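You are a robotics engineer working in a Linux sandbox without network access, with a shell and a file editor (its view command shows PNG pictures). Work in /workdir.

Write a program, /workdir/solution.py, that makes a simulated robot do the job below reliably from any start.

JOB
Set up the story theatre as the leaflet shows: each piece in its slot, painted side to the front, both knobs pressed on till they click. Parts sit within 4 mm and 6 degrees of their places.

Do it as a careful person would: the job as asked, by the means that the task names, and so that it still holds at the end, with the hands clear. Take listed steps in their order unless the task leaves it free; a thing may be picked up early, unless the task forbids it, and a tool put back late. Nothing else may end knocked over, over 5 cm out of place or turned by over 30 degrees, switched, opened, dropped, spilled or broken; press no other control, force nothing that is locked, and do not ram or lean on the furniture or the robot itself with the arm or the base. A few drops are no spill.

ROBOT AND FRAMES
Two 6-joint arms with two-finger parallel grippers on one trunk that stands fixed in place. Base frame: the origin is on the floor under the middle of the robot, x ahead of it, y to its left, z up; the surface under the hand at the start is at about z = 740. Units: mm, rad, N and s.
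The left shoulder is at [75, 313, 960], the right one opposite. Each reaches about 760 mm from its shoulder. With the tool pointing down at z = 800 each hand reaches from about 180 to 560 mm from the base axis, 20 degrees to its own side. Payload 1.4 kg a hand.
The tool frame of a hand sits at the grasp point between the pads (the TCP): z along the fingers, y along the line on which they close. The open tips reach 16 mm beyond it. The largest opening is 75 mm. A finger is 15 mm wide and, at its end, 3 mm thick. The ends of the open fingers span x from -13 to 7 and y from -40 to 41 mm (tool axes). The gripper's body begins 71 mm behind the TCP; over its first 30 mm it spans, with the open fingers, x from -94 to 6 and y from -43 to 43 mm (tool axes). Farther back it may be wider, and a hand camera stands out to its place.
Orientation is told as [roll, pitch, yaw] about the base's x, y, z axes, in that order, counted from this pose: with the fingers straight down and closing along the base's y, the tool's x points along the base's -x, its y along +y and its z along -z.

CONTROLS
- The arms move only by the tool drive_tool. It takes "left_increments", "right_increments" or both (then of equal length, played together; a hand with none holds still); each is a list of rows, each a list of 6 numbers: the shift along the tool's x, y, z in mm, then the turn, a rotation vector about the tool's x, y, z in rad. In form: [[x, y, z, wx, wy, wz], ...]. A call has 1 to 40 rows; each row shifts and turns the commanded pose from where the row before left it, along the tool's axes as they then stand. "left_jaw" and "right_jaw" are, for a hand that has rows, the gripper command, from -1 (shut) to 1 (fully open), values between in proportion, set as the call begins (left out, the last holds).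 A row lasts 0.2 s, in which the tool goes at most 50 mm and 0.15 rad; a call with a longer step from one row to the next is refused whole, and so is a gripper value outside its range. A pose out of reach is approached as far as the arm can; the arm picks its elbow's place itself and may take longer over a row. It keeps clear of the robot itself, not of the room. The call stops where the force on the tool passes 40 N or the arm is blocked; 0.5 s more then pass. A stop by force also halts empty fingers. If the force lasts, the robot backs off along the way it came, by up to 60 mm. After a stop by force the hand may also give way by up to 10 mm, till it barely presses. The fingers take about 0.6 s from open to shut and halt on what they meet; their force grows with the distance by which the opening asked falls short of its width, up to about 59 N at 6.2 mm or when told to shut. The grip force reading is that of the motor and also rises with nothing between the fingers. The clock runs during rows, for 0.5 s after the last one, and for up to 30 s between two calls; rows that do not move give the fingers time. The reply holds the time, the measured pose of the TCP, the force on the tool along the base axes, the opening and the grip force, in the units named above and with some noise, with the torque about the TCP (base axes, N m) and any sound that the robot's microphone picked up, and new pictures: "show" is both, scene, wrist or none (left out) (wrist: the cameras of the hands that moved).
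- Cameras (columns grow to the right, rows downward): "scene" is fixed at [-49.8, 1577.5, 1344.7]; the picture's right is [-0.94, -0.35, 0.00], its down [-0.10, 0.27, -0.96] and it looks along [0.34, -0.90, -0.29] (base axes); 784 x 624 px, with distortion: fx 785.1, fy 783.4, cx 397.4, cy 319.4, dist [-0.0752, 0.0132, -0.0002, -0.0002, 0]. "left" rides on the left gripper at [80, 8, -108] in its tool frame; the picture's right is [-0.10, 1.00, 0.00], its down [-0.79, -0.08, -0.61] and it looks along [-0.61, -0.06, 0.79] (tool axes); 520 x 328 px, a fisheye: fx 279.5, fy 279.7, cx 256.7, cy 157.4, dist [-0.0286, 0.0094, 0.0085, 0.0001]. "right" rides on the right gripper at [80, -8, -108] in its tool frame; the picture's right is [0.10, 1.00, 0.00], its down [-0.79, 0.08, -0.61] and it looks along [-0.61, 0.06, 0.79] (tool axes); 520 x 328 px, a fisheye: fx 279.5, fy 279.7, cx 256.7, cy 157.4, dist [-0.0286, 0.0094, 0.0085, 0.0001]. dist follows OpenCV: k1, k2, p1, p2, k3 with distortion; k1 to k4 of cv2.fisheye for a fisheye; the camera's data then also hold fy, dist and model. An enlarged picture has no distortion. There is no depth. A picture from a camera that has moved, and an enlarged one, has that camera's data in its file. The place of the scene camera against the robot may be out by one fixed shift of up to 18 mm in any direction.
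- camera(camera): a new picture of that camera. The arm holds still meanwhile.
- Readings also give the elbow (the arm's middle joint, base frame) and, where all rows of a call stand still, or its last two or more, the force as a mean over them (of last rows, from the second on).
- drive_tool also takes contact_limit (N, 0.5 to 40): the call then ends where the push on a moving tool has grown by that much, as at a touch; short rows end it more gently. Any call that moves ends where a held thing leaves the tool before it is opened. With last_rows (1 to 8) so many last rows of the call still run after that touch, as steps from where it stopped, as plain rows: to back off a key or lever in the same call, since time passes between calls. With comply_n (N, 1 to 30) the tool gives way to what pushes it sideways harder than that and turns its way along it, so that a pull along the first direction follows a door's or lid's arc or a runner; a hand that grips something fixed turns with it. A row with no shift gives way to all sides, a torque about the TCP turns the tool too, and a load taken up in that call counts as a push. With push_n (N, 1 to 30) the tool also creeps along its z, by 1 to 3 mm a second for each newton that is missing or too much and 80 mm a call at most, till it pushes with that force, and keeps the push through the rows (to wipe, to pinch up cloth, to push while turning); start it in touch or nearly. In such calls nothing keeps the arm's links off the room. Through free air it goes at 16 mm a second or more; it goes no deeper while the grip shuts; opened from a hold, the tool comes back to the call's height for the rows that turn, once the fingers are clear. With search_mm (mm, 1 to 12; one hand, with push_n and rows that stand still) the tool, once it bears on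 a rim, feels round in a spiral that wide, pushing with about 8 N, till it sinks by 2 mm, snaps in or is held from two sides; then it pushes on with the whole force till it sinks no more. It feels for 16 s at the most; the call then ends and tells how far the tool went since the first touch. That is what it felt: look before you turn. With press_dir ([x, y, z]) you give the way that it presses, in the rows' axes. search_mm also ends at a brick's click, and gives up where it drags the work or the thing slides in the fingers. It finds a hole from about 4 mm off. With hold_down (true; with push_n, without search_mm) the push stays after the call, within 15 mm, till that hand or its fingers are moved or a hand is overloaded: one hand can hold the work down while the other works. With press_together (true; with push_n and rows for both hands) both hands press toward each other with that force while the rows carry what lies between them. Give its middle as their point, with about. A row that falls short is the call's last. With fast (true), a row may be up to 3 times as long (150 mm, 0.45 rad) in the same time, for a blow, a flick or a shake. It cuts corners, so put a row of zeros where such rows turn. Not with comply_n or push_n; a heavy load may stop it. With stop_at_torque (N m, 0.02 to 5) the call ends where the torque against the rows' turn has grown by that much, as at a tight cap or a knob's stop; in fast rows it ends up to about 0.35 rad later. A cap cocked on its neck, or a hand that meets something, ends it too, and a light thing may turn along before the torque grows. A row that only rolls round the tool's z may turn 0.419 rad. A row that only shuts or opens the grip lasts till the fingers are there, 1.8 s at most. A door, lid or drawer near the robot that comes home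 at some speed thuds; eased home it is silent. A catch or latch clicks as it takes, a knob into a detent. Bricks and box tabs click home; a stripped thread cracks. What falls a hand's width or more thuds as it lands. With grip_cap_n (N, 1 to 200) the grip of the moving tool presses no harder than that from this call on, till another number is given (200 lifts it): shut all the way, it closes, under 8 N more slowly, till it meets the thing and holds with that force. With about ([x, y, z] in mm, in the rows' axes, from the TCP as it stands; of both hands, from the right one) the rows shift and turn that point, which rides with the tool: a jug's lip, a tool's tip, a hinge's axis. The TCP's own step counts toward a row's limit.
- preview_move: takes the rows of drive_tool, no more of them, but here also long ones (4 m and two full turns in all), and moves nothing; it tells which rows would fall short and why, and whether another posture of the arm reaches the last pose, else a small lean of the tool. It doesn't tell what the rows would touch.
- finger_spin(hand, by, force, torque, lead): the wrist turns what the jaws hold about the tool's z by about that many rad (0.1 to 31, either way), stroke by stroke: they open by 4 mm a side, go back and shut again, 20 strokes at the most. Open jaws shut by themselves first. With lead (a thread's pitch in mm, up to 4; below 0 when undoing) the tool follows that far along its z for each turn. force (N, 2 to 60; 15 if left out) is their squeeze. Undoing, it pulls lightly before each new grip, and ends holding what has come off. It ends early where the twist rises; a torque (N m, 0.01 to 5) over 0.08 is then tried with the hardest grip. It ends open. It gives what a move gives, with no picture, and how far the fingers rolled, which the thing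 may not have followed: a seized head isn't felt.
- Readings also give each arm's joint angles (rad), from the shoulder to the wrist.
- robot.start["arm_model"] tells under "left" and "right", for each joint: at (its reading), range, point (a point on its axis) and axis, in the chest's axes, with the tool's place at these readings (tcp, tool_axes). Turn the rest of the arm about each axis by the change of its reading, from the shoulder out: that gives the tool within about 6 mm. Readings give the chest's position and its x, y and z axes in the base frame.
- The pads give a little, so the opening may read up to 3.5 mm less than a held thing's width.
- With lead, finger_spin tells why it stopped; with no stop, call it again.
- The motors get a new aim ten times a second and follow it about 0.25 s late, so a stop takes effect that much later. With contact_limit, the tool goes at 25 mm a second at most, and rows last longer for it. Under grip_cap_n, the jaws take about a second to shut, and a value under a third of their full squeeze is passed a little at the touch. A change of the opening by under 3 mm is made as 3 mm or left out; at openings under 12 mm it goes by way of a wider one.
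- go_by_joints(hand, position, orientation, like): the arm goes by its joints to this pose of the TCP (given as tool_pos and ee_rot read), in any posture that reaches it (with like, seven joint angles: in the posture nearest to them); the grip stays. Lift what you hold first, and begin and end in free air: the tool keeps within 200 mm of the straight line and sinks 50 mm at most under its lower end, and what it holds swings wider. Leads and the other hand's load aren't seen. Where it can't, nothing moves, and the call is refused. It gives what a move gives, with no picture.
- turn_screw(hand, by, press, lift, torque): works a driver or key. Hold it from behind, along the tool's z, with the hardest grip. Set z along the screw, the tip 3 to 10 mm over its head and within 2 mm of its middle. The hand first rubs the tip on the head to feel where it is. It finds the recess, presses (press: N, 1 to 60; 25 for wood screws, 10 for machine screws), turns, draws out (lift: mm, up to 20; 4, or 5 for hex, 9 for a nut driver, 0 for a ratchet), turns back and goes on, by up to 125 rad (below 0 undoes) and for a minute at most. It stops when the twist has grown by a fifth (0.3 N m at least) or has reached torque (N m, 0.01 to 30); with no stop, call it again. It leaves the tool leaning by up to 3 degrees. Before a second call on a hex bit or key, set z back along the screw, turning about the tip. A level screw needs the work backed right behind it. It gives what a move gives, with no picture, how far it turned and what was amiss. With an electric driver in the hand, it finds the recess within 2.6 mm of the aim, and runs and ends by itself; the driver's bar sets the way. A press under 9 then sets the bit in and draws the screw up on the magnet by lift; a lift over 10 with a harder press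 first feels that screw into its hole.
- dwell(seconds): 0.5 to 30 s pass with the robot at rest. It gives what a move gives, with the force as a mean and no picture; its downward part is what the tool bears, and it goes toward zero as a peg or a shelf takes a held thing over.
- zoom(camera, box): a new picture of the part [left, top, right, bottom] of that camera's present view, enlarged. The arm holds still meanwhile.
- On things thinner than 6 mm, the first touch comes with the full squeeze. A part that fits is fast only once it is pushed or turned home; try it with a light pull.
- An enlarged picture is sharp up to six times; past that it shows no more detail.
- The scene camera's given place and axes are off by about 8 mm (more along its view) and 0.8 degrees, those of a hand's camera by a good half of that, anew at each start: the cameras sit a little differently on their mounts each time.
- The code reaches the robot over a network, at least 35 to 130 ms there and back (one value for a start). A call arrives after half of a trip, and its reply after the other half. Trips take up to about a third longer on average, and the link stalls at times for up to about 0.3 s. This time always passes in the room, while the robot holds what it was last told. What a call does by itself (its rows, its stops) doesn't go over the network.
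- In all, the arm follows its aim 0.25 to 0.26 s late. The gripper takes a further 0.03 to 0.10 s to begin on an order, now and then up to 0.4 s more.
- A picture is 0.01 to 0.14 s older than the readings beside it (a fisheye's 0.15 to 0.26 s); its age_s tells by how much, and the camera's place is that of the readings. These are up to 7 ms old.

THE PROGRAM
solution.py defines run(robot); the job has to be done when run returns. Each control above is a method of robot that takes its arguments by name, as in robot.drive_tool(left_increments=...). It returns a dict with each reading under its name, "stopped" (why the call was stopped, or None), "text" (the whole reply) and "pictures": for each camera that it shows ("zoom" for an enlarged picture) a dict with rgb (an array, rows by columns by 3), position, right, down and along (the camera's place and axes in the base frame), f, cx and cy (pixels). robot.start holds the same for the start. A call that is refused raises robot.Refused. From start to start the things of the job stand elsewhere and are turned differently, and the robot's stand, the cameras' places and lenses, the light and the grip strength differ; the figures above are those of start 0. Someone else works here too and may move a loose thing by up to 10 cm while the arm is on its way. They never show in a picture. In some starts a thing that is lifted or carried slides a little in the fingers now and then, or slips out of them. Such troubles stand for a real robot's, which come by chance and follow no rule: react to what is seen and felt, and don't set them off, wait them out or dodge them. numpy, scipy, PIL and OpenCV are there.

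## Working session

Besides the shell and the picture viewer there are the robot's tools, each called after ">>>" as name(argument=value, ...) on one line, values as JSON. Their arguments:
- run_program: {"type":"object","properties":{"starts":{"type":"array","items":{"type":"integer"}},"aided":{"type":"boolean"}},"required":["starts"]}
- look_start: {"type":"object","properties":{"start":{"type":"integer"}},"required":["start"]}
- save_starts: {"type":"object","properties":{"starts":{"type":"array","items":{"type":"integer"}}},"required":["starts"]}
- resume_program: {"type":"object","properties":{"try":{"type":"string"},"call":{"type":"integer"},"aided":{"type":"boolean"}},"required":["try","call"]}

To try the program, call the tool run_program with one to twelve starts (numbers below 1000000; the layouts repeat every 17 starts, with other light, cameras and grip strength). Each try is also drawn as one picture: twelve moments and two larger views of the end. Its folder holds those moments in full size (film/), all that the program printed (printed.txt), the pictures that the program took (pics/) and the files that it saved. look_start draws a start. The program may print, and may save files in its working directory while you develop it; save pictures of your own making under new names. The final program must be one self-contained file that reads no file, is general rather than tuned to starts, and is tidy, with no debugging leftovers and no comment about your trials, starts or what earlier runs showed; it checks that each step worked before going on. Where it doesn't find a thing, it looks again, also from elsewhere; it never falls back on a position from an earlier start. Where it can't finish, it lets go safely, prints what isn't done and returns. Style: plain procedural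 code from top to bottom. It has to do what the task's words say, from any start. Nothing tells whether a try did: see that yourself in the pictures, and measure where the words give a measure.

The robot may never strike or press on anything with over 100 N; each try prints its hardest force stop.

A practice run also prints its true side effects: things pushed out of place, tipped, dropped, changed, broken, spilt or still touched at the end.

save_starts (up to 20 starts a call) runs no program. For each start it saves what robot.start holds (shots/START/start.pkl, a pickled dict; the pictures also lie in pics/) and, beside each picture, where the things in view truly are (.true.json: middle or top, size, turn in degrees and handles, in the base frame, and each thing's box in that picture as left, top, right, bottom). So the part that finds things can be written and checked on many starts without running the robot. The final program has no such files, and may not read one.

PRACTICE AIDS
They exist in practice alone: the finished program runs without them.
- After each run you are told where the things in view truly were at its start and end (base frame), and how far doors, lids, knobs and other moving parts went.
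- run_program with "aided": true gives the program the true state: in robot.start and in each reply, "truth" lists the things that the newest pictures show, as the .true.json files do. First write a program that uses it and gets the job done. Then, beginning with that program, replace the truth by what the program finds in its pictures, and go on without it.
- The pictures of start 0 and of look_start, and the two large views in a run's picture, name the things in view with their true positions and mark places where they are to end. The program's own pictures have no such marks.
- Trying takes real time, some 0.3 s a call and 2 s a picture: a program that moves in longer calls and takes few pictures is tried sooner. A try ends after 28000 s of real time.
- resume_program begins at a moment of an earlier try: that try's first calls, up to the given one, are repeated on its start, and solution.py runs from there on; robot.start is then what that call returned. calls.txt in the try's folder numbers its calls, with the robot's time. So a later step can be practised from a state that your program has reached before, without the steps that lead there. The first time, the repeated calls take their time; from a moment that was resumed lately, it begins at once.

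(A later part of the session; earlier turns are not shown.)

```bash
cd /workdir && cat src/f_motion.py src/g_find.py
```

```text
# ---------------------------------------------------------------- moving

TABLE = 740
LEVERS = np.array([500, 450, 350, 280, 220, 130])  # about how far the hand sweeps for a rad of each joint
ROOM = make_model([block(150, 1000, -900, 900, 700, TABLE), block(-150, 135, -420, 420, 800, 895),
                   block(-150, 10, -80, 80, 895, 1700), block(700, 900, -900, 900, TABLE, 1100),
                   block(0, 125, 240, 360, 895, 1100), block(0, 125, -360, -240, 895, 1100)], pitch=500)


def boxes_of(parts):
    """The solids' bounding boxes, stacked for clearance()."""
    solids = [(inv(T @ solid['T'] @ pose(*solid['middle'])), solid['half']) for model, T in parts
              for solid in model['solids']]
    return np.float32([T[:3] for T, _ in solids]), np.float32([half for _, half in solids])


def points_of(parts):
    return np.concatenate([apply(T, model['points']) for model, T in parts])


def clearance(points, boxes):
    """The least distance of the points from the boxes; below 0 where they reach into one."""
    frames, halves = boxes
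    beyond = np.abs(frames[:, :, :3] @ np.float32(points.T) + frames[:, :, 3:]) - halves[:, :, None]
    deepest = beyond.max(1)
    return deepest.min() if deepest.min() < 0 else np.sqrt((np.maximum(beyond, 0) ** 2).sum(1).min())


def obstacles(hand, without=()):
    return boxes_of(things(riders(hand) + list(without)) + robot_parts(OTHER[hand]) + [(ROOM, np.eye(4))])


def arm_points(hand, q, gap=None, load=()):
    """Surface points of the arm beyond the elbow, and of what it holds."""
    parts = arm_parts(hand, q, read_gap(hand) if gap is None else gap)
    return points_of(parts[:4] + parts[5:] + [(model, parts[0][1] @ local) for model, local in load])


def posture(hand, T):
    """The true joints for a true tool pose, and how far inside the limits that is."""
    q, margin = inverse(hand, T)
    read = q - joint_errors(hand)
    return q, min(margin, (read - LOWEST).min(), (HIGHEST - read).min())


def to_read(hand, T):
    """What the arm reads when its tool is truly at T."""
    return inv(correction(hand, inverse(hand, T)[0] - joint_errors(hand))) @ T


def drive(hand, path, rest=4, jaw=None, **options):
    """Go through these poses (as the arm reads them) and stand still for some rows."""
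    poses = [read_tool(hand)] + list(path)
    rows = [untwist(inv(a) @ b).tolist() for a, b in zip(poses, poses[1:])] + [[0.0] * 6] * rest
    if jaw is not None:
        options[hand + '_jaw'] = float(np.clip(jaw / 37.5 - 1, -1, 1))
    for first in range(0, len(rows), 40):
        reply = call('drive_tool', **{hand + '_increments': rows[first:first + 40]}, **options)
        if reply['stopped']:
            break
    return reply


def line_to(hand, T, step):
    """Poses, as the arm reads them, along the straight way to the true pose T."""
    start, end = read_tool(hand), to_read(hand, T)
    distance, angle = gap_between(start, end)
    count = int(max(distance, angle * 300) / step) + 1
    return [blend(start, end, i / count) for i in range(1, count + 1)]


def slide(hand, T, step=12, **options):
    return drive(hand, line_to(hand, T, step), **options)


def settle(hand, T, within=1.0, tries=4):
    """Take up what the soft joints have left of a move."""
    for _ in range(tries):
        distance, angle = gap_between(where(hand), T)
        if max(distance, angle * 100) < within:
            break
        slide(hand, T)


def set_jaw(hand, opening, **options):
    return drive(hand, [], 4, opening, **options)


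def shortest_way(start, goal, scatter, room_at, margin):
    """Postures to the goal among scattered ones, with this much room on the way; None if none are found.

    Near a cramped start or goal less room will do."""
    ends = [(end, 0.8 * min(room_at(end), 25) - 0.5) for end in (start, goal)]

    def free(point):
        return room_at(point) > min([margin] + [room + margin / 180 * norm((point - end) * LEVERS) for end, room in ends])

    def passable(a, b):
        count = int(norm((b - a) * LEVERS) / 15) + 2
        return all(free(a + (b - a) * (i + 0.5) / count) for i in np.random.default_rng(0).permutation(count))

    nodes, checked = [start, goal], {}
    for effort in range(5):
        nodes += [point for point in scatter(effort) if free(point)] if effort else []
        cost = norm((np.array(nodes)[:, None] - nodes) * LEVERS) + 60
        for _ in range(150):
            for pair in (pair for pair, good in checked.items() if not good):
                cost[pair] = cost[pair[::-1]] = np.inf
            before, chain = dijkstra(cost, indices=1, return_predecessors=True)[1], [0]
            while chain[-1] != 1 and before[chain[-1]] >= 0:
                chain.append(before[chain[-1]])
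            if chain[-1] != 1:
                break
            for pair in zip(chain, chain[1:]):
                if pair not in checked:
                    checked[pair] = passable(nodes[pair[0]], nodes[pair[1]])
                if not checked[pair]:
                    break
            else:
                return [nodes[i] for i in chain[1:]]
    return None


def route(hand, goal):
    """Joint waypoints that keep the arm and its load clear of everything."""
    start, boxes, load, random = true_joints(hand), obstacles(hand), group(hand), np.random.default_rng(0)

    def scatter(effort):
        lifted = [posture(hand, shifted(T, random.normal(0, 0.15 * effort * up, 3) + up * way))[0]
                  for T in (forward(hand, start), forward(hand, goal)) for way in (np.eye(3)[2], -T[:3, 2])
                  for up in range(20, 200, 15)]
        between = start + (goal - start) * random.uniform(-0.1, 1.1, (100, 1)) - (0, 0.2, 0, 0, 0, 0)
        postures = lifted + list(between + random.normal(0, 0.1 * effort, (100, 6)))
        return [q for q in postures if (q - LOWEST).min() > 0.08 and (HIGHEST - q).min() > 0.08 and
                np.allclose(inverse(hand, forward(hand, q))[0], q, atol=0.01)]

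    def room_at(q):
        return clearance(arm_points(hand, q, load=load), boxes)

    return shortest_way(start, goal, scatter, room_at, 18) or shortest_way(start, goal, scatter, room_at, 5)


def park(hand):
    travel(hand, pose(270, 400 * SIDE[hand], 1010) @ DOWN, 30)


def make_room(hand, poses, room=25):
    """Park the other arm if it is empty and in the way of this one at any of these tool poses."""
    other = boxes_of(robot_parts(OTHER[hand]))
    if not riders(OTHER[hand]) and min(
            clearance(arm_points(hand, posture(hand, T)[0], load=group(hand)), other) for T in poses) < room:
        park(OTHER[hand])


def travel(hand, T, within=3.0, jaw=None):
    """Bring the tool to a true pose through free air."""
    goal, margin = posture(hand, T)
    way = route(hand, goal) if margin > 0 else None
    if way is None:
        raise Trouble(f'the {hand} hand has no clear way')
    for q in way:
        a, b = read_joints(hand), q - joint_errors(hand)
        fine = [forward(hand, a + (b - a) * share) for share in np.linspace(0, 1, 21)]
        count = int(max(max(d / 28, turn / 0.09) for d, turn in map(gap_between, fine, fine[1:])) * 20) + 1
        reply = drive(hand, [forward(hand, a + (b - a) * i / count) for i in range(1, count + 1)], jaw=jaw)
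        if reply['stopped']:
            raise Trouble(f'the {hand} arm was stopped on its way', *sorted(STATE['found']))
        settle(hand, forward(hand, q), within if q is way[-1] else 10, 2)


def press(hand, force, moves=(), rest=4, **options):
    """Push straight down with this force, while the tool goes through poses given in its present frame."""
    down = (where(hand)[:3, :3].T @ (0, 0, -1)).tolist()
    return drive(hand, [read_tool(hand) @ T for T in moves], rest, push_n=force, press_dir=down, **options)


# ---------------------------------------------------------------- finding things

COLOURS = {'table': (0.05, 0.14), 'wall': (-0.03, -0.02), 'green': (-0.22, -0.52), 'wood': (0.22, -0.42),
           'cream': (0.06, -0.18), 'blue': (-0.55, 0.55), 'yellow': (0.22, -1.5), 'red': (1.3, -0.3),
           'leaf': (-0.5, -1.2), 'sky': (-0.22, 0.1)}  # log(red / green), log(blue / green)
# how far a fallen part may be tipped about its x axis, in degrees
TUMBLES = {**dict.fromkeys(SLOTS, (0, 25, 50, 70, 90, 105, -25, -50, -70, -90, -105)), 'arch': (0, 90),
           **dict.fromkeys(PILLARS, (0, 40, 60, 77, 90, 103)), **dict.fromkeys(KNOBS, (0, 90))}
CELL, CORNER = 4, np.array([100, -760])  # the plan of the table: mm a cell, and its first cell


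def colour_classes(view):
    """Each pixel's nearest colour, as its place in COLOURS; -1 where it is too dark to tell."""
    if 'classes' not in view:
        rgb = cv2.GaussianBlur(view['rgb'].astype(np.float32), (0, 0), 0.8) + 8
        chroma = np.log(rgb[..., ::2] / rgb[..., 1:2])
        classes = norm(chroma[:, :, None] - np.float32(list(COLOURS.values()))).argmin(2)
        view['classes'] = np.where((rgb.max(2) < 85) & (norm(chroma) < 0.45), -1, classes)
    return view['classes']


def plan_of(view, height):
    """The colours that the view shows on a level plane, as a mask for each."""
    cells = CORNER + CELL * np.stack(np.meshgrid(np.arange(180), np.arange(380)), 2)
    uv = pixels(view, np.dstack([cells, np.full(cells.shape[:2], height)]))
    seen = in_picture(view, uv)
    u, v = np.int32(uv * seen[..., None] + 0.5).transpose(2, 0, 1)
    classes = np.where(seen, colour_classes(view)[v, u], -1)
    return {colour: np.float32(classes == i) for i, colour in enumerate(COLOURS)}


def likely_places(view, colour, height, size, count=2):
    """Poses where a rectangle of this colour, with another colour round it, fits the view best."""
    plan = plan_of(view, height)
    evidence = 2 * plan[colour] - sum(plan.values())
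    reach = int(norm(size) / 2 / CELL) + 6
    offsets = CELL * np.stack(np.meshgrid(*[np.arange(-reach, reach + 1)] * 2), 2)
    turns, scores = np.arange(0, np.pi, 5 * DEG), []
    for turn in turns:
        beyond = (np.abs(offsets @ pose(rz=turn)[:2, :2]) - np.array(size) / 2).max(2)
        body, ring = np.float32(beyond < 0), np.float32((beyond > 4) & (beyond < 20))
        scores.append(cv2.filter2D(0.6 * evidence + 0.4 * plan[colour], -1, body / body.sum(), borderType=0) +
                      cv2.filter2D(0.5 * plan['table'] - plan[colour], -1, ring / ring.sum(), borderType=0))
    scores, places = np.array(scores), []
    for _ in range(count):
        k, row, column = np.unravel_index(scores.argmax(), scores.shape)
        if scores[k, row, column] > 0.35:
            places.append(pose(*(CORNER + CELL * np.array([column, row])), height, rz=turns[k]))
        scores[:, max(row - 10, 0):row + 11, max(column - 10, 0):column + 11] = -1
    return places


def find_carrier(view, name):
    """Seek the stage, the board or the tray anywhere in this view."""
    model, at, trials = MODELS[name], AT[name], []
    colour = {'stage': 'green', 'board': 'wood', 'tray': 'cream'}[name]
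    for T in likely_places(view, colour, CARRIERS[name], (model['high'] - model['low'])[:2], 1):
        for turn in np.arange(0, 2 * np.pi, np.pi if name == 'stage' else np.pi / 2):
            x, P = STATE['x'].copy(), STATE['P'].copy()
            x[at] = *T[:2, 3], yaw_of(T) + turn
            P[at], P[:, at] = 0, 0
            P[at, at] = np.diag([500, 500, 2.0]) ** 2
            trials.append(trial_fit(view, name, group(name), [], x, P, slack(8, 8, 8, 2.5, 2.5, 3)))
    share, x, P = max(trials, key=lambda trial: trial[0], default=(0, None, None))
    note('find', view, name, [round(t[0], 2) for t in trials])
    if share > 0.55:
        STATE.update(x=x, P=P)
        STATE['found'].add(name)
    refresh(view)
    return share > 0.55


def visible(view, points, scene):
    """Which points the view's camera has in sight."""
    eye = view['T'][:3, 3]
    nearer = points + 2 * (eye - points) / norm(eye - points)[:, None]
    return in_picture(view, pixels(view, points), 8) & ~hidden(eye, nearer, scene)


def viewpoint(hand, points, distance, toward=(0, 0, 1), keep_off=(), seed=0):
    """A tool pose from which this hand's camera sees the points, if it can be from that side and distance."""
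    random, middle, now = np.random.default_rng(seed), points.mean(0), true_joints(hand)
    lens, toward, poses, options = STATE['lens'][hand], np.array(toward) / norm(toward), [where(hand)], []
    for way in toward + random.normal(0, 0.6, (2500, 3)):
        sight_line = pose(rx=random.uniform(-0.25, 0.25), ry=-random.uniform(0.17, 0.42))
        T = pose(ry=math.atan2(norm(way[:2]), way[2]), rz=math.atan2(way[1], way[0])) @ \
            pose(z=distance * random.uniform(0.95, 1.5) ** 2, rz=random.uniform(-np.pi, np.pi)) @ DOWN @ sight_line.T
        poses.append(shifted(T @ pose(*-lens['seat'][:3, 3]), middle))
    for T in poses:
        q, margin = posture(hand, T)
        way = apply(T, lens['seat'][:3, 3]) - middle
        aside = 1 - (T[:3, :3] @ lens['seat'][:3, 2]) @ -way / norm(way)
        if margin > 0.1 and way[2] > 0.25 * norm(way) and abs(T[1, 3]) < 600:
            options.append((way @ toward / norm(way) - 0.7 * abs(math.log(norm(way) / distance)) - aside -
                            0.06 * norm(q - now) + 0.08 * (T is poses[0]), q, T))
    boxes = boxes_of(things(riders(hand)) + robot_parts(OTHER[hand]) + list(keep_off) + [(ROOM, np.eye(4))])
    scene, best = things() + robot_parts(OTHER[hand]), []
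    for score, q, T in sorted(options, key=lambda option: -option[0]):
        if len(best) < 25 and clearance(arm_points(hand, q, load=group(hand)), boxes) > 35:
            seen = visible(dict(lens, T=T @ lens['seat']), points, scene + arm_parts(hand, q, read_gap(hand))[1:4])
            best.append((score + 1.5 * seen.mean(), T))
    if not best:
        raise Trouble(f'no place for the {hand} camera')
    return max(best, key=lambda option: option[0])[1]


def lookouts(hand):
    """Tool poses high over the table that differ in every joint."""
    s = SIDE[hand]
    return [pose(x, s * y, 1010, s * roll * DEG, -tilt * DEG, s * yaw * DEG) @ DOWN for x, y, roll, tilt, yaw in (
        (300, 330, 0, 15, 0), (330, 170, 0, 10, -50), (340, 260, -15, 0, 55), (290, 400, 0, 3, -10),
        (380, 120, -10, 20, -20), (390, 420, 0, 20, 10))]


def find_table_edge(view):
    """The line x = a + b y along the table's near edge, if this view shows enough of it."""
    plan = plan_of(view, TABLE)
    table = cv2.erode(plan['table'], np.ones((3, 3), np.uint8))
    rows = np.flatnonzero(table.any(1))
    first = table[rows].argmax(1)
    y, x = CORNER[1] + CELL * rows, CORNER[0] + CELL * (first - 2)
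    keep = (np.abs(y) < 400) & (x < 420) & (plan['wood'][rows, np.maximum(first - 5, 0)] > 0)
    if keep.sum() > 40:
        slope, offset = theilslopes(x[keep], y[keep], method='joint')[:2]
        STATE['edge'] = offset, slope


def inside_table(points):
    """How far the points lie behind the table's near edge."""
    return points[..., 0] - STATE['edge'][0] - STATE['edge'][1] * points[..., 1]


def support_at(xy):
    """The carrier or the table under a point, and the height of its top; a carrier's very rim doesn't count."""
    for name in STATE['found']:
        if (np.abs(apply(inv(where(name)), (*xy, 0))[:2]) < MODELS[name]['high'][:2] - 4).all():
            return name, CARRIERS[name]
    return 'table', TABLE


def loose_fit(view, name, guess, spread):
    """Fit the arch or a knob, standing near a guess; gives how well its edges and its colour are met, and the pose."""
    guess = pose(*guess[:2, 3], support_at(guess[:2, 3])[1], rz=yaw_of(guess))
    T, share, _ = fit([view], group(name), guess, slack(*spread, 0.7, 0.3, 0.3, 3), things([name]))
    model = MODELS[name]
    body = apply(T, 0.85 * model['points'] + 0.15 * (model['low'] + model['high']) / 2)
    seen = visible(view, body, things([name]) + placed(view['robot'], view['T']))
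    u, v = np.int32(pixels(view, body[seen]) + 0.5).T
    coloured = np.sum(colour_classes(view)[v, u] == list(COLOURS).index(LOOSE[name])) / max(seen.sum(), 0.6 * len(body))
    note('loose', view, name, share, coloured, seen.mean(), T[:3, 3])
    return share * min(coloured / 0.4, 1), T


def find_loose(view, name, least=0.6):
    """Seek the arch or a knob, standing upright, where it was and then anywhere in this view."""
    refresh(view)
    found = [loose_fit(view, name, where(name), (3, 3))] if name in STATE['on'] else []
    if not found or found[0][0] < 0.8:
        mask = cv2.morphologyEx(np.uint8(plan_of(view, 760)[LOOSE[name]]), cv2.MORPH_CLOSE, np.ones((3, 3), np.uint8))
        count, labels = cv2.connectedComponents(mask)
        for label in range(1, count):
            cells = np.float32(CORNER + CELL * np.argwhere(labels == label)[:, ::-1])
            middle, size, turn = cv2.minAreaRect(cells)
            if (150 < max(size) < 330 and min(size) < 90) if name == 'arch' else (8 < min(size) and max(size) < 50):
                guess = pose(*middle, rz=(turn + 90 * (size[1] > size[0])) * DEG)
                found.append(loose_fit(view, name, guess, (8 + max(270 - max(size), 0) / 2 * (name == 'arch'), 8)))
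    others = [where(other) for other in KNOBS if other != name and other in STATE['on']]
    found = [(share, T) for share, T in found if share > least and all(gap_between(T, other)[0] > 15 for other in others)]
    if found:
        T = max(found, key=lambda option: option[0])[1]
        put(name, support_at(T[:2, 3])[0], T)
    return bool(found)


def sight_carriers(view):
    return [name for name in sorted(STATE['found']) if sight(view, name)]


def new_edges(view):
    """For each of eight directions, how near each pixel is to an edge that no known thing accounts for."""
    eye, size = view['T'][:3, 3], view['f'] / 300
    covered, known = np.zeros((2, *view['rgb'].shape[:2]), np.uint8)
    for model, T in things(CARRIERS) + placed(view['robot'], view['T']):
        for solid in model['solids']:
            corners = apply(T @ solid['T'], [(*xy, z) for xy in solid['polygon'] for z in solid['span']])
            if ((corners - eye) @ view['T'][:3, 2]).min() > 20:
                cv2.fillConvexPoly(covered, cv2.convexHull(np.int32(pixels(view, corners))), 1)
    for name in STATE['found']:
        for u, v in np.int32(pixels(view, apply(where(name), MODELS[name]['edges'][:, :3]))):
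            cv2.circle(known, (u, v), round(2.3 * size), 1, -1)
    covered = cv2.dilate(covered, np.ones((int(3 * size), int(3 * size)), np.uint8))
    nearness = 1 / (1 + (distances_from_edges(view['rgb'], (covered | known) == 0) / (2.5 * size)) ** 2)
    return np.where(covered > 0, np.float32(0.3), nearness)


def edge_evidence(views, name, T, shifts):
    """How well a part at T, moved by each of the shifts, lies on new edges."""
    total = np.zeros(len(shifts))
    for view in views:
        rows = seen_edges(view, group(name), T, [], 60)
        if len(rows):
            uv = pixels(view, np.float32(apply(T, rows[:, :3]) + shifts[:, None]))
            inner = in_picture(view, uv)
            u, v = np.int32(uv * inner[..., None] + 0.5).transpose(2, 0, 1)
            total += np.where(inner, view['new'][direction_of(edge_motion(view, T, rows)[1]), v, u], 0.2).mean(1)
    return total / len(views)


def at_rest(name, T):
    """A seen pose made to lie level and on what is under it, if it nearly does."""
    model, up = MODELS[name], T[2, :3]
    middle = pose(*(model['low'] + model['high']) / 2)
    if np.abs(up).max() > math.cos(5 * DEG):
        T = T @ middle @ twist(np.r_[0, 0, 0, np.cross(np.round(up), up)]) @ inv(middle)
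    above = min(point[2] - support_at(point[:2])[1] for point in apply(T, model['points']))
    return shifted(T, (0, 0, -above * (abs(above) < 5)))


def find_fallen(views, name, near, reach):
    """Seek a part that may lie or lean in any way round a point."""
    model, guesses, found = MODELS[name], [], []
    for view in views:
        view['new'] = new_edges(refresh(view))
    middle, steps = (model['low'] + model['high']) / 2, np.arange(-reach, reach, 4)
    spots = np.array([(x, y, support_at(near + (x, y))[1] - TABLE) for x in steps for y in steps if math.hypot(x, y) < reach])
    for tilt in TUMBLES[name]:
        for yaw in np.linspace(0, 2 * np.pi, int(norm(model['high'] - middle) * 0.7) + 12, endpoint=False):
            T = pose(*near, rx=tilt * DEG, rz=yaw) @ pose(*-middle)
            T[2, 3] += TABLE - apply(T, model['points'])[:, 2].min()
            scores = edge_evidence(views, name, T, spots)
            guesses.append((scores.max(), shifted(T, spots[scores.argmax()])))
    guesses += [(1, where(carrier) @ local) for carrier, local in [('stage', seat_of(name)), *[HOMES.get(name)] * (name in HOMES)]]
    tried = []
    for _, guess in sorted(guesses, key=lambda guess: -guess[0]):
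        if len(tried) < 12 and all(gap_between(guess, T)[0] > 12 or gap_between(guess, T)[1] > 0.3 for T in tried):
            tried.append(guess)
            T = guess
            for size in (1, 0.4):
                T, share, _ = fit(views, group(name), T, spread_about_middle(name, 3, 3, 3, 9, 9, 9) * size**2, things())
            found.append((share * edge_evidence(views, name, T, np.zeros((1, 3)))[0], T))
            note('  guess', round(share, 2), round(found[-1][0], 2), dg(untwist(T)))
    score, T = max(found, key=lambda option: option[0])
    note('fallen', name, score, T[:3, 3], T[2, :3])
    if score > 0.35:
        put(name, support_at(apply(T, middle)[:2])[0], at_rest(name, T))
        STATE['fallen'].add(name)
    return score > 0.35


def ring_round(point, radius):
    return np.c_[oval(*point, radius, sides=12), np.full(12, TABLE + 25)]


def search_views(near):
    """Pictures of the table round a point, if one is given, and then of all of it, from the empty hands."""
    hands = sorted((hand for hand in SIDE if not riders(hand)), key=lambda hand: near is not None and near[1] * SIDE[hand] < 0)
    places = [] if near is None else [(hands[0], 0), (hands[0], 1), (hands[-1], 2)]
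    for hand, index in places + [(hand, index) for index in (3, 7, 6, 8, 4, 5) for hand in hands]:
        try:
            if index < 3:
                toward = ((-0.1, 0.3, 1), (-0.2, -0.4, 1), (-0.6, 0, 1))[index]
                T = viewpoint(hand, ring_round(near, 90), 310, toward, seed=index + 3 * STATE['troubles'])
            else:
                T = lookouts(hand)[index - 3]
            make_room(hand, [T])
            travel(hand, T, 30)
        except Trouble:
            continue
        yield look(hand)


def seek_carrier(name):
    """Look from one place after another till a carrier is found."""
    for view in search_views(where(name)[:2, 3] if name in STATE['found'] else None):
        for other in sorted(STATE['found'] - {name}):
            sight(view, other)
        if name in STATE['found'] and sight(view, name) or find_carrier(view, name):
            return
    raise Trouble(f'the {name} is nowhere to be seen')


def seek_part(name):
    """Look from one place after another till a lost part is found: first round where it was last, then farther."""
    if name in STATE['on']:
        return
    checkpoint('seek ' + name)
    near, close, wide = STATE['lost'][name][:2, 3], [], []
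    STATE['fallen'].discard(name)
    for view in search_views(near):
        sight_carriers(view)
        wide.append(view)
        if name in LOOSE and find_loose(view, name, 0.7):
            return
        if len(wide) <= 3:
            close.append(look(view['hand'], ring_round(near, 140)))
            if len(close) > 1 and find_fallen(close, name, near, 120):
                return
        if len(wide) in (3, 7) and find_fallen(wide[-3:], name, near, 280):
            return
    raise Trouble(f'the {name} is nowhere to be seen')


def survey():
    """Find everything, and learn the arms' errors by seeing the carriers from several postures."""
    STATE['on'].update(HOMES)
    seen_fingers = {hand: sight_fingers(look(hand)) for hand in SIDE}
    for hand, own in (('left', 'board'), ('right', 'tray')):
        for index, T in enumerate(lookouts(hand)[:4]):
            make_room(hand, [T])
            travel(hand, T, 30)
            view = look(hand)
            seen_fingers[hand] = seen_fingers[hand] or sight_fingers(view)
            for name in (own, 'stage'):
                if name not in STATE['found'] or not sight(view, name):
                    find_carrier(view, name)
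            if index and own in STATE['found']:
                find_table_edge(view)
            for name in LOOSE if 'tray' in STATE['found'] else ():
                find_loose(view, name)
    for name in CARRIERS:
        if name not in STATE['found']:
            seek_carrier(name)
    for name in LOOSE:
        STATE['lost'][name] = where('tray') @ pose(y=-40)
        seek_part(name)
    STATE.setdefault('edge', (points_of(things())[:, 0].min() - 10, 0))
    note(STATE['edge'], {n: dg(untwist(where(n)))[[0, 1, 5]].round() for n in (*CARRIERS, 'arch', *KNOBS)})
```

```bash
cd /workdir && sed -n 1,330p src/h_job.py
```

```text
# ---------------------------------------------------------------- taking and letting go

# where the pads go (x, z), the thickness there, and in how many turns about z the part looks the same
GRIPS = {'hare': (2, 16, 8, 1), 'duck': (0, 15, 8, 1), 'sheep': (1, 19, 8, 1), 'barn': (0, 30, 8, 1),
         'gate': (0, 22, 8, 1), 'tree': (0, 56, 8, 1), 'backdrop': (0, 75, 8, 1),
         'left curtain': (2, 70, 8, 1), 'right curtain': (-2, 70, 8, 1), 'arch': (0, 30, 12, 2),
         **dict.fromkeys(PILLARS, (0, 90, 22, 4)), **dict.fromkeys(KNOBS, (0, 11, 21, 12))}
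TABS = {**{name: (slot[2], 8) for name, slot in SLOTS.items()}, **dict.fromkeys(PILLARS, (14, 14))}
DEPTHS = {**dict.fromkeys(TABS, TAB), 'arch': PEG_TOP - SHOULDER, **dict.fromkeys(KNOBS, PEG_TOP - SHOULDER - 16)}
PADS = pose(2, 0, -10)  # the tool, seen from the middle of its pads
SPARE = 16  # how much wider than a part the fingers open


def seat_of(name):
    """Where a part belongs, in the stage's frame."""
    if name in SLOTS:
        return pose(*SLOTS[name][:2])
    x = {'left': -122, 'right': 122, 'arch': 0}[name.split()[0]]
    return pose(x, -56, 0 if name in PILLARS else SHOULDER + 16 * (name in KNOBS))


def peg_tops():
    return [apply(where(pillar), (0, 0, PEG_TOP - 3))[:2] for pillar in PILLARS]


def goal_of(name):
    """Where a part belongs; of its look-alike turns, the one that is nearest to how it is now."""
    goal, step = where('stage') @ seat_of(name), 2 * np.pi / GRIPS[name][3]
    if name == 'arch':
        left, right = peg_tops()
        goal = pose(*(left + right) / 2, goal[2, 3], rz=math.atan2(*(right - left)[::-1]))
    return goal @ pose(rz=step * round(yaw_of(inv(goal) @ where(name)) / step))


def misfit(name):
    return untwist(inv(goal_of(name)) @ where(name))


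def end_heights(name):
    """How far both ends of a part are above their places."""
    half = {'arch': 122, 'backdrop': 80}.get(name, 0)
    return apply(inv(goal_of(name)) @ where(name), [(-half, 0, 0), (half, 0, 0)])[:, 2]


def sunk(name, left):
    """Whether a part is in its slot or on its pegs, with less than this left to go."""
    off = misfit(name)
    return end_heights(name).max() < left and off[2] > -6 and norm(off[:2]) < 10 and norm(off[3:]) < 0.3


def engaged(name):
    return sunk(name, DEPTHS[name] - 3)


def seated(name):
    return name in STATE['clicked'] if name in KNOBS else sunk(name, 3)


def backed_off(name, G):
    """The tool pose, in the part's frame, where the fingers are just clear of the part."""
    points = apply(inv(G), MODELS[name]['points'])
    between = points[(points[:, 0] < 20) & (points[:, 0] > points[:, 2] - 45)]
    return G @ pose(z=between[:, 2].min() - 26)


def fixed_boxes(*without):
    return boxes_of(things(without) + [(ROOM, np.eye(4))])


def pose_worth(hand, name, T, G, boxes, gaps=None):
    """How well the hand reaches the part at T with grasp G, shut and open to these gaps; below 0 if it doesn't."""
    q, margin = posture(hand, T @ G)
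    if margin < 0.06:
        return -1
    (width, opening), near = gaps or (GRIPS[name][2], GRIPS[name][2] + SPARE), T @ backed_off(name, G)
    margin = min(margin, *(posture(hand, P)[1] + 0.03 for P in (shifted(T @ G, (0, 0, 50)), near)))
    sweep = finger_parts(T @ G, width) + finger_parts(T @ G, (width + opening) / 2) + finger_parts(near, opening)
    room = clearance(np.r_[arm_points(hand, q, opening), points_of(sweep + [(PALM, near), (CAMERA, near)])], boxes)
    return min(margin, 0.35) + min(room, 8) / 80 if margin > 0.06 and room > 2.5 else -1


def seating_worth(hand, name, T, G, boxes):
    """As pose_worth, but the part must also have room to be tilted into its slot."""
    worth = pose_worth(hand, name, T, G, boxes)
    return min(worth, max(corners_to_lead(hand, name, T, G), default=[-1])[0]) if worth > 0 and name in TABS else worth


def top_grasps(hand, name, goal, rate, tilts=range(-48, 25, 6)):
    """The grasps from above by which this hand brings a part to a goal, or to a look-alike turn of it."""
    x, z, width, turns = GRIPS[name]
    boxes, own, random = fixed_boxes(name), boxes_of(group(name)), np.random.default_rng(STATE['troubles'])
    angles, ups = np.arange(max(turns, 2)) * 2 * np.pi / max(turns, 2), (0, 12, 24) if z > 50 else (0, 3)
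    for tilt, up, aside in itertools.product(tilts, ups, (0, -30, -55, -80, 30, 55, 80) if name == 'backdrop' else (0,)):
        grasps = {angle: pose(x + aside, 0, z + up, ry=tilt * DEG, rz=angle) @ DOWN @ PADS for angle in angles}
        ends = {angle: rate(hand, name, goal, G, boxes) for angle, G in grasps.items()
                if clearance(points_of([(PALM, G), (CAMERA, G)]), own) > 8}
        for angle in ends:
            last, turn = max((worth - 0.01 * abs(wrap(other - angle)), other - angle) for other, worth in ends.items()
                             if other == angle or turns > 1)
            if last > 0:
                worth = last - abs(tilt + 12) / 250 - 0.1 * up / ups[-1] - abs(aside) / 500
                yield dict(hand=hand, G=grasps[angle], width=width, opening=width + SPARE, goal=goal @ pose(rz=turn), last=last,
                           worth=worth + 0.04 * STATE['troubles'] * random.random(), tilt=tilt, up=up + aside / 100)


def seating_grasps(name, hands=SIDE):
    return [grasp for hand in hands for grasp in top_grasps(hand, name, where('stage') @ seat_of(name), seating_worth)]


def choose_grasp(name, T, grasps):
    """Of these grasps the best one for the part at T, or None."""
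    boxes = fixed_boxes(name)
    if name in STATE['fallen']:
        T = shifted(T, (0, 0, 1.5))
        grasps = [dict(grasp, G=grasp['G'] @ pose(z=-back), worth=grasp['worth'] - back / 25)
                  for grasp in grasps for back in (0, 2.5, 4.5)]
    grasps = [dict(grasp, first=pose_worth(grasp['hand'], name, T, grasp['G'], boxes)) for grasp in grasps]
    best = max((grasp for grasp in grasps if grasp['first'] > 0), key=lambda grasp: grasp['worth'] + 0.5 * grasp['first'],
               default=None)
    if best: note('grasp', best['hand'], name, [round(best.get(k, 0), 2) for k in ('worth', 'tilt', 'up', 'first', 'last')])
    return best


def holds(name):
    """Where a part can be pinched at all: frames with y along the line of closing, and the width there."""
    model = MODELS[name]
    if name in PILLARS:
        return [(pose(z=z, rz=turn), 22) for z in (15, 28, 40, 51, 62) for turn in (0, np.pi / 2)]
    if name in KNOBS:
        return [(pose(z=10, rz=turn * DEG), 21) for turn in range(0, 180, 30)] + [(pose(z=11, rx=np.pi / 2), 22)]
    if name == 'arch':
        return [(pose(x, 0, 8, rx=turn), width) for x in (-100, 100) for turn, width in ((np.pi / 2, 16), (0, 22))]
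    outline = np.concatenate([surface_points(solid, 1) for solid in model['solids']])[:, ::2]
    ends = [outline[(outline @ way).argmax()] - 7 * np.array(way) for way in oval(0, 0, 1, sides=8)]
    found = [(pose(x, 0, z), 8) for x, z in ends]
    for angle in np.arange(0, np.pi, 15 * DEG):
        along, across = (outline @ pose(rz=angle)[:2, :2]).T
        for at in np.arange(across.min() + 3, across.max() - 3, 6):
            strips = [along[np.abs(across - at - aside) < 6] for aside in (0, -2, 2)]
            ends = np.array([(strip.min(), strip.max()) for strip in strips])
            if np.ptp(ends, axis=0).max() < 1.1 and 5 < np.ptp(ends[0]) < 60:
                found.append((pose(ry=-angle) @ pose(ends[0].mean(), 0, at, rz=np.pi / 2), np.ptp(ends[0])))
    return found


def stray_grasps(name):
    """Ways to pick a part up just as it lies, the best first."""
    boxes, own, T, options = fixed_boxes(name), boxes_of(group(name)), shifted(where(name), (0, 0, 1.5)), []
    skin = KDTree(np.concatenate([surface_points(solid, 1.5) for solid in MODELS[name]['solids']]))
    random = np.random.default_rng(STATE['troubles'])
    for (hold, width), turn, flip in itertools.product(holds(name), range(0, 360, 15), (0, np.pi)):
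        tips = hold @ pose(ry=turn * DEG) @ pose(rz=flip)
        slant = math.acos(np.clip(-(T @ tips)[2, 2], -1, 1))
        for hand in SIDE if slant < 65 * DEG else ():
            for depth, spare in itertools.product((8, 5, 2.8, 1, 1 - 5 * math.sin(slant)), (SPARE, 9)):
                G = tips @ pose(z=depth - 16)
                if apply(T @ G, (0, 0, 16))[2] < support_at(apply(T @ G, (0, 0, 16))[:2])[1] + 2.5:
                    continue
                worth = pose_worth(hand, name, T, G, boxes, (width, width + spare))
                if worth > 0 and skin.query(finger_skin(G, width + 4), distance_upper_bound=2)[0].min() > 1.4 and \
                        clearance(points_of([(PALM, G), (CAMERA, G)]), own) > 8:
                    worth += min(depth, 4) / 20 + spare / 100 - slant / 4 + 0.05 * STATE['troubles'] * random.random()
                    options.append(dict(hand=hand, G=G, width=width, opening=width + spare, worth=worth))
                    break
    return sorted(options, key=lambda grasp: -grasp['worth'])


def check_part(hand, name):
    """Look whether a part is still where it was; if not, give up this approach."""
    parent, view = STATE['on'][name][0], look(hand)
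    if parent == 'table':
        sight_carriers(view)
    elif parent in CARRIERS and not sight(view, parent) and name not in LOOSE:
        raise Trouble(f'the {parent} is not where it had been', parent)
    before = where(name)
    if name in STATE['fallen'] or parent in (*SIDE, 'stage'):
        seen = any(sight_thing([view], name, spread_about_middle(name, size, size, size, 2, 2, 2), 0.5) for size in (1.5, 5))
        if not holder(name):
            put(name, parent, at_rest(name, where(name)))
    elif name in LOOSE:
        seen = find_loose(view, name, 0.5)
    else:
        seen = sight_thing([view], name, slack(0.5, 0.3, 0.3, 0.3, 0.3, 0.5), 0.4)
    if not seen:
        if not holder(name):
            lose(name)
        raise Trouble(f'the {name} is not where it had been', *{parent} & set(CARRIERS))
    step = 2 * np.pi / GRIPS[name][3]
    put(name, STATE['on'][name][0], where(name) @ pose(rz=step * round(yaw_of(inv(where(name)) @ before) / step)))
    if gap_between(before, where(name))[0] > 7:
        raise Trouble(f'the {name} has moved')


def grip(name, grasp):
    """Close a hand on a part."""
    hand, G, width, near = grasp['hand'], grasp['G'], grasp['width'], backed_off(name, grasp['G'])
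    make_room(hand, [where(name) @ G, where(name) @ near])
    travel(hand, where(name) @ near, 6, grasp['opening'])
    check_part(hand, name)
    settle(hand, where(name) @ near, 3, 2)
    try:
        if slide(hand, where(name) @ G @ pose(z=-3), 8)['stopped']:
            raise Trouble(f'the fingers met something on the way to the {name}')
        check_part(hand, name)
        settle(hand, where(name) @ G, 1.6, 3)
        note('at grasp', de(where(name) @ G, where(hand)))
        set_jaw(hand, 0)
        note('shut', read_gap(hand), de(where(name) @ G, where(hand)))
        if not width - 4 < read_gap(hand) < width + 3:
            set_jaw(hand, grasp['opening'])
            raise Trouble(f'the grip on the {name} is wrong')
    except Trouble:
        slide(hand, where(hand) @ inv(G) @ near)
        raise
    off = untwist(inv(where(name) @ G) @ where(hand))
    put(name, hand, where(hand) @ inv(G @ twist(off * (1, 0, 1, 0, 1, 0))))
    STATE['width'][hand] = read_gap(hand) + 1
    STATE['fallen'].discard(name)


def take(name, grasp):
    """Grip a part and lift it, unless it only has to be pressed home."""
    parent, hand = STATE['on'][name][0], grasp['hand']
    stays = parent == 'stage' and engaged(name)
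    grip(name, grasp)
    if parent in CARRIERS:
        disturb(parent, 1)
    if not stays:
        slide(hand, shifted(where(hand), (0, 0, 30)), 3)
        note('lifted', forces(hand), read_gap(hand), STATE['reply']['stopped'])


def release(hand, name):
    """Open the fingers and draw them back."""
    G = inv(where(name)) @ where(hand)
    set_jaw(hand, STATE['width'][hand] + SPARE - 2)
    note('opened', de(where(name) @ G, where(hand)))
    settle(hand, where(name) @ G, 3, 1)
    slide(hand, where(name) @ backed_off(name, G), 6)


def let_go(hand, name, parent):
    put(name, parent, where(name))
    release(hand, name)
    if parent in CARRIERS:
        disturb(parent, 1)


def tool_for(name, T):
    """The tool pose that brings the held part to T."""
    return T @ inv(STATE['on'][name][1])


def sight_held(views, name):
    """See how a part sits between the fingers, in which it may have slid and turned."""
    (hand, local), turns = STATE['on'][name], 0.1 if name in KNOBS else 1
    downward = -where(hand)[2, :3] * (1, 0, 1)
    for size, slid, least in ((0.7, 0, 0.65), (2, 0, 0.5), (6, 0, 0.5), (12, 0, 0.5), (7, 18, 0.6), (7, 32, 0.6),
                              (7, 46, 0.6))[name not in KNOBS:]:
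        STATE['on'][name] = hand, shifted(local, slid * downward)
        about_pads = adjoint(inv(STATE['on'][name][1]) @ inv(PADS))
        spread = slack(size, 0.4, size, 0.8 * turns, 1.5 * size * turns, 0.8 * turns)
        if sight_thing(views, name, about_pads @ spread @ about_pads.T, least):
            return
    STATE['on'][name] = hand, local
    raise Trouble(f'the {name} is not seen in the fingers')


def free_spots(name, parents, tilt=np.eye(4)):
    """Poses in which a part, tilted so, has room on the tray or the table; the roomiest and nearest first."""
    points, spots = apply(tilt, MODELS[name]['points']), []
    for parent in parents:
        fittings = [(dict(solids=MODELS[parent]['solids'][:-1]), where(parent))] if parent == 'tray' else []
        boxes = boxes_of(things([name, parent]) + fittings)
        grid = [range(-120, 121, 10)] * 2 if parent == 'tray' else [range(240, 561, 40), range(-520, 521, 40)]
        for x, y, yaw in itertools.product(*grid, (0,) if name in KNOBS else range(-90, 90, 15)):
            T = pose(*apply(where(parent), (x, y, TABLE * (parent == 'table') - points[:, 2].min())), rz=yaw * DEG)
            room = min(clearance(apply(T, points), boxes), inside_table(apply(T, points)).min() - 10, 30)
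            if room > 6:
                spots.append((room - gap_between(T, where(name))[0] / 50, T @ tilt))
    chosen = []
    for _, T in sorted(spots, key=lambda spot: -spot[0]):
        if len(chosen) < 25 and all(gap_between(T, other)[0] > 35 for other in chosen):
            chosen.append(T)
    return chosen


def set_down(hand, name, T):
    """Lower the held part onto the table or a carrier, and let go."""
    make_room(hand, [tool_for(name, T)])
    travel(hand, tool_for(name, shifted(T, (0, 0, 30))), 5)
    sight_carriers(look(hand))
    slide(hand, tool_for(name, shifted(T, (0, 0, 4))), 5)
    press(hand, 2, rest=10)
    let_go(hand, name, support_at(T[:2, 3])[0])
    if name not in LOOSE or not find_loose(look(hand), name):
        lose(name)


def move_to_spot(name, spots):
    """Stand the arch or a knob on the first of these spots that a hand can bring it to; tells whether there was one.

    A knob that lies on its side is set down leaning, and rights itself."""
    leans = (-24, 24) if name in KNOBS and where(name)[2, 2] < 0.8 else (0,)
    for T in spots:
        grasps = [grasp for hand in SIDE for lean in leans for grasp in top_grasps(
            hand, name, T @ pose(z=abs(lean) / 6, ry=lean * DEG), pose_worth, range(-48 - abs(lean), 25 + 2 * abs(lean), 6))]
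        grasp = choose_grasp(name, where(name), grasps)
        if grasp:
            take(name, grasp)
            set_down(grasp['hand'], name, grasp['goal'])
            seek_part(name)
            return True
    return False


def put_away(hand, name):
    """Lay a held part down where it has room, on the side that keeps the fingers pointing down."""
    G, boxes, width = inv(STATE['on'][name][1]), fixed_boxes(name), STATE['width'][hand]
    sides = [pose(rx=a * DEG, ry=b * DEG) for a, b in ((0, 0), (90, 0), (-90, 0), (0, 90), (0, -90))]
    for tilt in sorted(sides, key=lambda side: (side @ G)[2, 2])[:2]:
        for T in free_spots(name, ['tray'] if name == 'arch' else ['tray', 'table'], tilt):
            for turned in (T, T @ inv(tilt) @ pose(rz=np.pi) @ tilt):
                if pose_worth(hand, name, shifted(turned, (0, 0, 4)), G, boxes, (width, width + SPARE)) > 0.2:
                    return set_down(hand, name, turned)
    raise Trouble(f'the {name} cannot be set down anywhere')
```

```bash
cd /workdir && sed -n 331,600p src/h_job.py
```

```text
def empty_hands():
    for hand in SIDE:
        for name in riders(hand):
            if engaged(name):
                let_go(hand, name, 'stage')
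            else:
                put_away(hand, name)


def hands_apart(held, width, grasp):
    """Whether both hands can hold a part at once and open round it without touching each other."""
    hands = [(held, width), (grasp['G'], grasp['width'])]
    skins = [np.r_[finger_skin(G, gap), finger_skin(G, gap + SPARE)] for G, gap in hands]
    parts = [[(PALM, G), (CAMERA, G)] + finger_parts(G, gap + SPARE) for G, gap in hands]
    return min(clearance(points_of(own), boxes_of(other[:2])) for own, other in zip(parts, parts[::-1])) > 12 and \
        KDTree(skins[0]).query(skins[1], distance_upper_bound=6)[0].min() > 5


def meeting_place(giver, name, held, width, grasps):
    """A pose in the air where the other hand can take a held part by one of these grasps, and that grasp; or None."""
    taker, random, boxes = OTHER[giver], np.random.default_rng(STATE['troubles']), fixed_boxes(name)
    grasps = [grasp for grasp in sorted(grasps, key=lambda grasp: -grasp['worth'])
              if grasp['hand'] == taker and hands_apart(held, width, grasp)][:12]
    poses = [twist(np.r_[random.uniform((300, -130, 960), (460, 130, 1060)), turn])
             for turn in Rotation.random(3000 if grasps else 1, random).as_rotvec()]
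    poses = [(margin, T) for margin, T in ((posture(giver, T @ held)[1], T) for T in poses) if margin > 0.2]
    options = [(min(margin, posture(taker, T @ grasp['G'])[1], 0.4) + 0.5 * grasp['worth'], T, grasp)
               for (margin, T), grasp in itertools.product(poses, grasps)]
    for _, T, grasp in sorted(options, key=lambda option: -option[0])[:150]:
        giving = [posture(giver, T @ G) for G in (held, backed_off(name, held))]
        taking = [posture(taker, T @ G) for G in (grasp['G'], backed_off(name, grasp['G']))]
        if min(margin for _, margin in giving + taking) > 0.15:
            arms = [arm_parts(giver, giving[0][0], width + SPARE), arm_parts(taker, taking[0][0], grasp['width'] + SPARE)]
            points = [points_of(arm[:4] + arm[5:]) for arm in arms]
            apart = min(clearance(own, boxes_of(other[:2] + other[4:])) for own, other in zip(points, arms[::-1]))
            if apart > 12 and clearance(np.r_[(*points, apply(T, MODELS[name]['points']))], boxes) > 30:
                return T, grasp
    return None


def take_as_it_lies(name, grasps=(), otherwise=None):
    """Pick a part up so that the other hand can take it over by one of these grasps; failing that, in any way."""
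    strays = stray_grasps(name)
    if not strays and not otherwise:
        lose(name)
        raise Trouble(f'the {name} is out of reach')
    passable = (stray for stray in strays[:60] if meeting_place(stray['hand'], name, stray['G'], stray['width'], grasps))
    take(name, next(passable, otherwise or strays[0]))


def hand_over(name):
    """Pass a part to the other hand, which takes it by a grasp that seats it."""
    giver = holder(name)
    sight_held([look(giver)], name)
    meeting = meeting_place(giver, name, inv(STATE['on'][name][1]), STATE['width'][giver], seating_grasps(name, [OTHER[giver]]))
    if not meeting:
        put_away(giver, name)
        raise Trouble(f'the {name} cannot be handed over')
    T, grasp = meeting
    note('meeting', dg(untwist(T)), grasp['tilt'], grasp['up'], grasp['last'])
    make_room(giver, [tool_for(name, T)], 40)
    travel(giver, tool_for(name, T), 10)
    grip(name, grasp)
    release(giver, name)
    park(giver)


# ---------------------------------------------------------------- fitting a part into its place

def watch(hand, name, poses):
    """Bring the other hand's camera to where it sees the held part's place, clear of the arm at these part poses."""
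    marks = [(x, -4, z) for x in np.array([-0.9, 0.9]) * MODELS[name]['low'][0] for z in (1, 8, 14, 20, 28)]
    arms = [part for T in poses for part in arm_parts(hand, posture(hand, tool_for(name, T))[0], read_gap(hand))]
    toward = where('stage')[:3, :3] @ (0.5 * SIDE[hand], -1, 0.7)
    for seed in range(3):
        T = viewpoint(OTHER[hand], np.r_[apply(poses[0], marks), apply(poses[1], marks)], 240 + 60 * seed, toward, arms, seed)
        if route(OTHER[hand], posture(OTHER[hand], T)[0]):
            return travel(OTHER[hand], T, 30)


def surroundings(name):
    """Points round a part and its place, for an enlarged picture."""
    corners = np.array(list(itertools.product(*zip(MODELS[name]['low'] - 25, MODELS[name]['high'] + 25))))
    return np.r_[apply(where(name), corners), apply(goal_of(name), corners * (1, 1, 0) - (0, 0, 40 * (name not in TABS)))]


def stage_views(hand, name):
    """Pictures of a part and its place from both hands. A knob goes by the arch, which sways with the pillars."""
    views, level = [look(hand), look(OTHER[hand], surroundings(name))], -100
    if name in KNOBS:
        level = SHOULDER + 0.5
        disturb('stage', 2)
    return [view for view in views if sight(view, 'stage', [name], level)]


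def measure(hand, name):
    """See the held part and what it goes onto."""
    views = stage_views(hand, name)
    if not views:
        raise Trouble('the stage is not where it had been', 'stage')
    for pillar in PILLARS if name == 'arch' else ():
        sight_thing(views, pillar, slack(0.15, 0.15, 0.1, 0.7, 0.7, 1))
    sight_held(views, name)
    note('measured', name, dg(misfit(name)), norm(np.subtract(*peg_tops())) if name == 'arch' else '')


def leaning(name, goal, corner, lean, dip, inset_x, inset_y, height=0.0):
    """The part's pose with one corner of its tab lowest, at this height over a point within the slot's corner."""
    half = np.array(TABS[name]) / 2
    tip = np.r_[half * corner, -TAB]
    return goal @ pose(*(half - (inset_x, inset_y)) * corner, height, -corner[1] * lean, corner[0] * dip) @ pose(*-tip)


def corners_to_lead(hand, name, goal, G):
    """Ways to tilt a part over its slot that have room and are in reach: worth, corner, lean and dip."""
    boxes, options = fixed_boxes(name, 'stage'), []
    homeward = np.clip((STATE['stage place'][:2] - where('stage')[:2, 3]) @ goal[:2, :2], -10, 10)
    for corner, size in itertools.product(itertools.product((1, -1), repeat=2), (1, 0.7)):
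        dip, lean = size * np.arctan(np.array([2.6 if name in PILLARS else 7 if name == 'backdrop' else 3.2, 2.6]) / TABS[name])
        q, margin = posture(hand, leaning(name, goal, corner, lean, dip, -8, -8) @ G)
        if margin > 0.05:
            room = clearance(arm_points(hand, q, GRIPS[name][2], [(MODELS[name], inv(G))]), boxes)
            worth = size * (min(margin, 0.35) + min(room, 25) / 250 + homeward @ corner / 1000)
            options += [(worth, corner, lean, dip)] * int(room > 6)
    return sorted(options, reverse=True)


def insert_tab(hand, name, attempt):
    """Set a corner of the tab into the slot, slide it against the slot's end and then its side, and stand it up."""
    options = corners_to_lead(hand, name, goal_of(name), inv(STATE['on'][name][1]))
    if not options:
        raise Trouble(f'no room to tilt the {name}')
    _, corner, lean, dip = options[attempt // 2 % len(options)]
    aim, tip = np.array([lean, dip, 3.5, 2.8]), np.r_[np.array(TABS[name]) / 2 * corner, -TAB]

    def tool(*key):
        return tool_for(name, leaning(name, goal_of(name), corner, *key))

    def tip_at():
        """How far the leading corner is within the slot's end and its side, and above the stage."""
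        return (apply(inv(goal_of(name)) @ where(name), tip) - tip * (1, 1, 0)) * (-corner[0], -corner[1], 1)

    def shift_aim(by, rows=5):
        moves = [inv(tool(*aim)) @ tool(*(aim + np.array(by) * i / rows)) for i in range(1, rows + 1)]
        aim[:] += by
        reply = press(hand, 1.5, moves, 2)
        note(' key', aim[2:], tip_at(), dg(misfit(name))[3:], forces(hand), reply['stopped'])

    def push_to_wall(axis):
        for _ in range(4):
            left = tip_at()[axis] + 1
            if left < 0.3 or aim[2 + axis] < -30:
                break
            shift_aim(-np.eye(4)[2 + axis] * min(3 + 1.5 * left, 10))

    make_room(hand, [tool(lean, dip, -8, -8), tool(lean, 0, -8, -8)], 12)
    slide(hand, tool(*aim, 9), 8)
    sight(look(hand), 'stage')
    slide(hand, tool(*aim, 1.5), 3)
    settle(hand, tool(*aim, 1), 1.2, 3)
    note('corner', corner, lean / DEG, tip_at())
    for _ in range(4):
        height = tip_at()[2]
        shift_aim((0, 0, 0, 0))
        if height - 0.5 < tip_at()[2] < -0.3:
            break
    push_to_wall(0)
    shift_aim((0, -dip, 0, 0), 8)
    push_to_wall(1)
    disturb('stage', 2)
    measure(hand, name)
    note('  true', tip_at())
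    if tip_at()[:2].min() < -1.5:
        return
    for axis in np.flatnonzero(tip_at()[:2] > 1.5):
        push_to_wall(axis)
    shift_aim((-lean / 2, 0, -aim[2] / 2, 0), 6)
    shift_aim((-lean / 2, 0, -aim[2] / 2, -aim[3] / 3), 6)
    shift_aim((0, 0, -aim[2], -aim[3]))
    disturb('stage', 2)


def catch_peg(hand, name, attempt):
    """Bring a hole just over its peg, by sight, and lower it lightly. The arch goes on one end after the other."""
    caught = end_heights(name) < DEPTHS[name] - 3
    lead = (1 if caught[0] else -1) if caught.any() else (-1, 1)[attempt // 2 % 2]

    def over(height):
        goal = goal_of(name)
        if name == 'arch':
            rise = -7 - height if caught.any() else 7
            goal = goal @ pose(lead * norm(np.subtract(*peg_tops())) / 2, ry=lead * rise / 244) @ pose(-lead * 122)
        return tool_for(name, shifted(goal, (0, 0, DEPTHS[name] + height)))

    slide(hand, over(5), 4)
    measure(hand, name)
    slide(hand, over(2), 2)
    settle(hand, over(1.5), 0.7, 5)
    note('over', lead, caught, de(over(1.5), where(hand)))
    for _ in range(3):
        height = misfit(name)[2]
        reply = press(hand, 1.5, rest=8)
        note(' peck', dg(misfit(name)), forces(hand), reply['stopped'])
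        if height - 0.5 < misfit(name)[2] < DEPTHS[name] + 4:
            break
    disturb('stage', 1)


def press_home(hand, name, force):
    """Push a part down in its place, upright and rocking a little."""
    now, upright = where(hand), shifted(goal_of(name), (0, 0, misfit(name)[2]))
    moves = [inv(now) @ blend(now, tool_for(name, upright), i / 3) for i in (1, 2, 3)]
    moves += [inv(now) @ tool_for(name, upright @ pose(3 * math.sin(t), 3 * math.sin(2 * t)))
              for t in np.linspace(0, 2 * np.pi, 13)[1:]]
    reply = press(hand, force, moves, 3)
    note('pressed', dg(misfit(name)), forces(hand), reply['stopped'])
    disturb('stage', 1.5)


def press_till_click(hand, name):
    """Push a knob down its peg, harder and harder, keeping it upright over its place."""
    for force in (6, 10, 14, 18, 22, 26, 29):
        if seated(name) or norm(misfit(name)[:2]) > 12:
            break
        now, upright = where(hand), tool_for(name, shifted(goal_of(name), (0, 0, misfit(name)[2])))
        STATE['heard'] = ''
        reply = press(hand, force, [inv(now) @ blend(now, upright, i / 3) for i in (1, 2, 3)], 7)
        note('knob', force, dg(misfit(name)), forces(hand), reply['stopped'])
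        if 'snap' in STATE['heard'] or 'click' in STATE['heard']:
            STATE['clicked'].add(name)


def fit_part(hand, name):
    """Get the held part into its place and press it home; one that sticks half way is left to settle."""
    presses = 0
    for attempt in range(10):
        if name in TABS and not engaged(name):
            if misfit(name)[2] < TAB + 4:
                slide(hand, shifted(where(hand), (0, 0, TAB + 8 - misfit(name)[2])), 4)
            insert_tab(hand, name, attempt)
        if engaged(name):
            presses += 1
            if name in KNOBS:
                press_till_click(hand, name)
            else:
                press_home(hand, name, 3 + 3 * presses)
        elif name not in TABS:
            catch_peg(hand, name, attempt)
        if name in STATE['clicked']:
            return
        measure(hand, name)
        if seated(name) or presses > 2 and engaged(name):
            return
    raise Trouble(f'the {name} does not go into its place')
```

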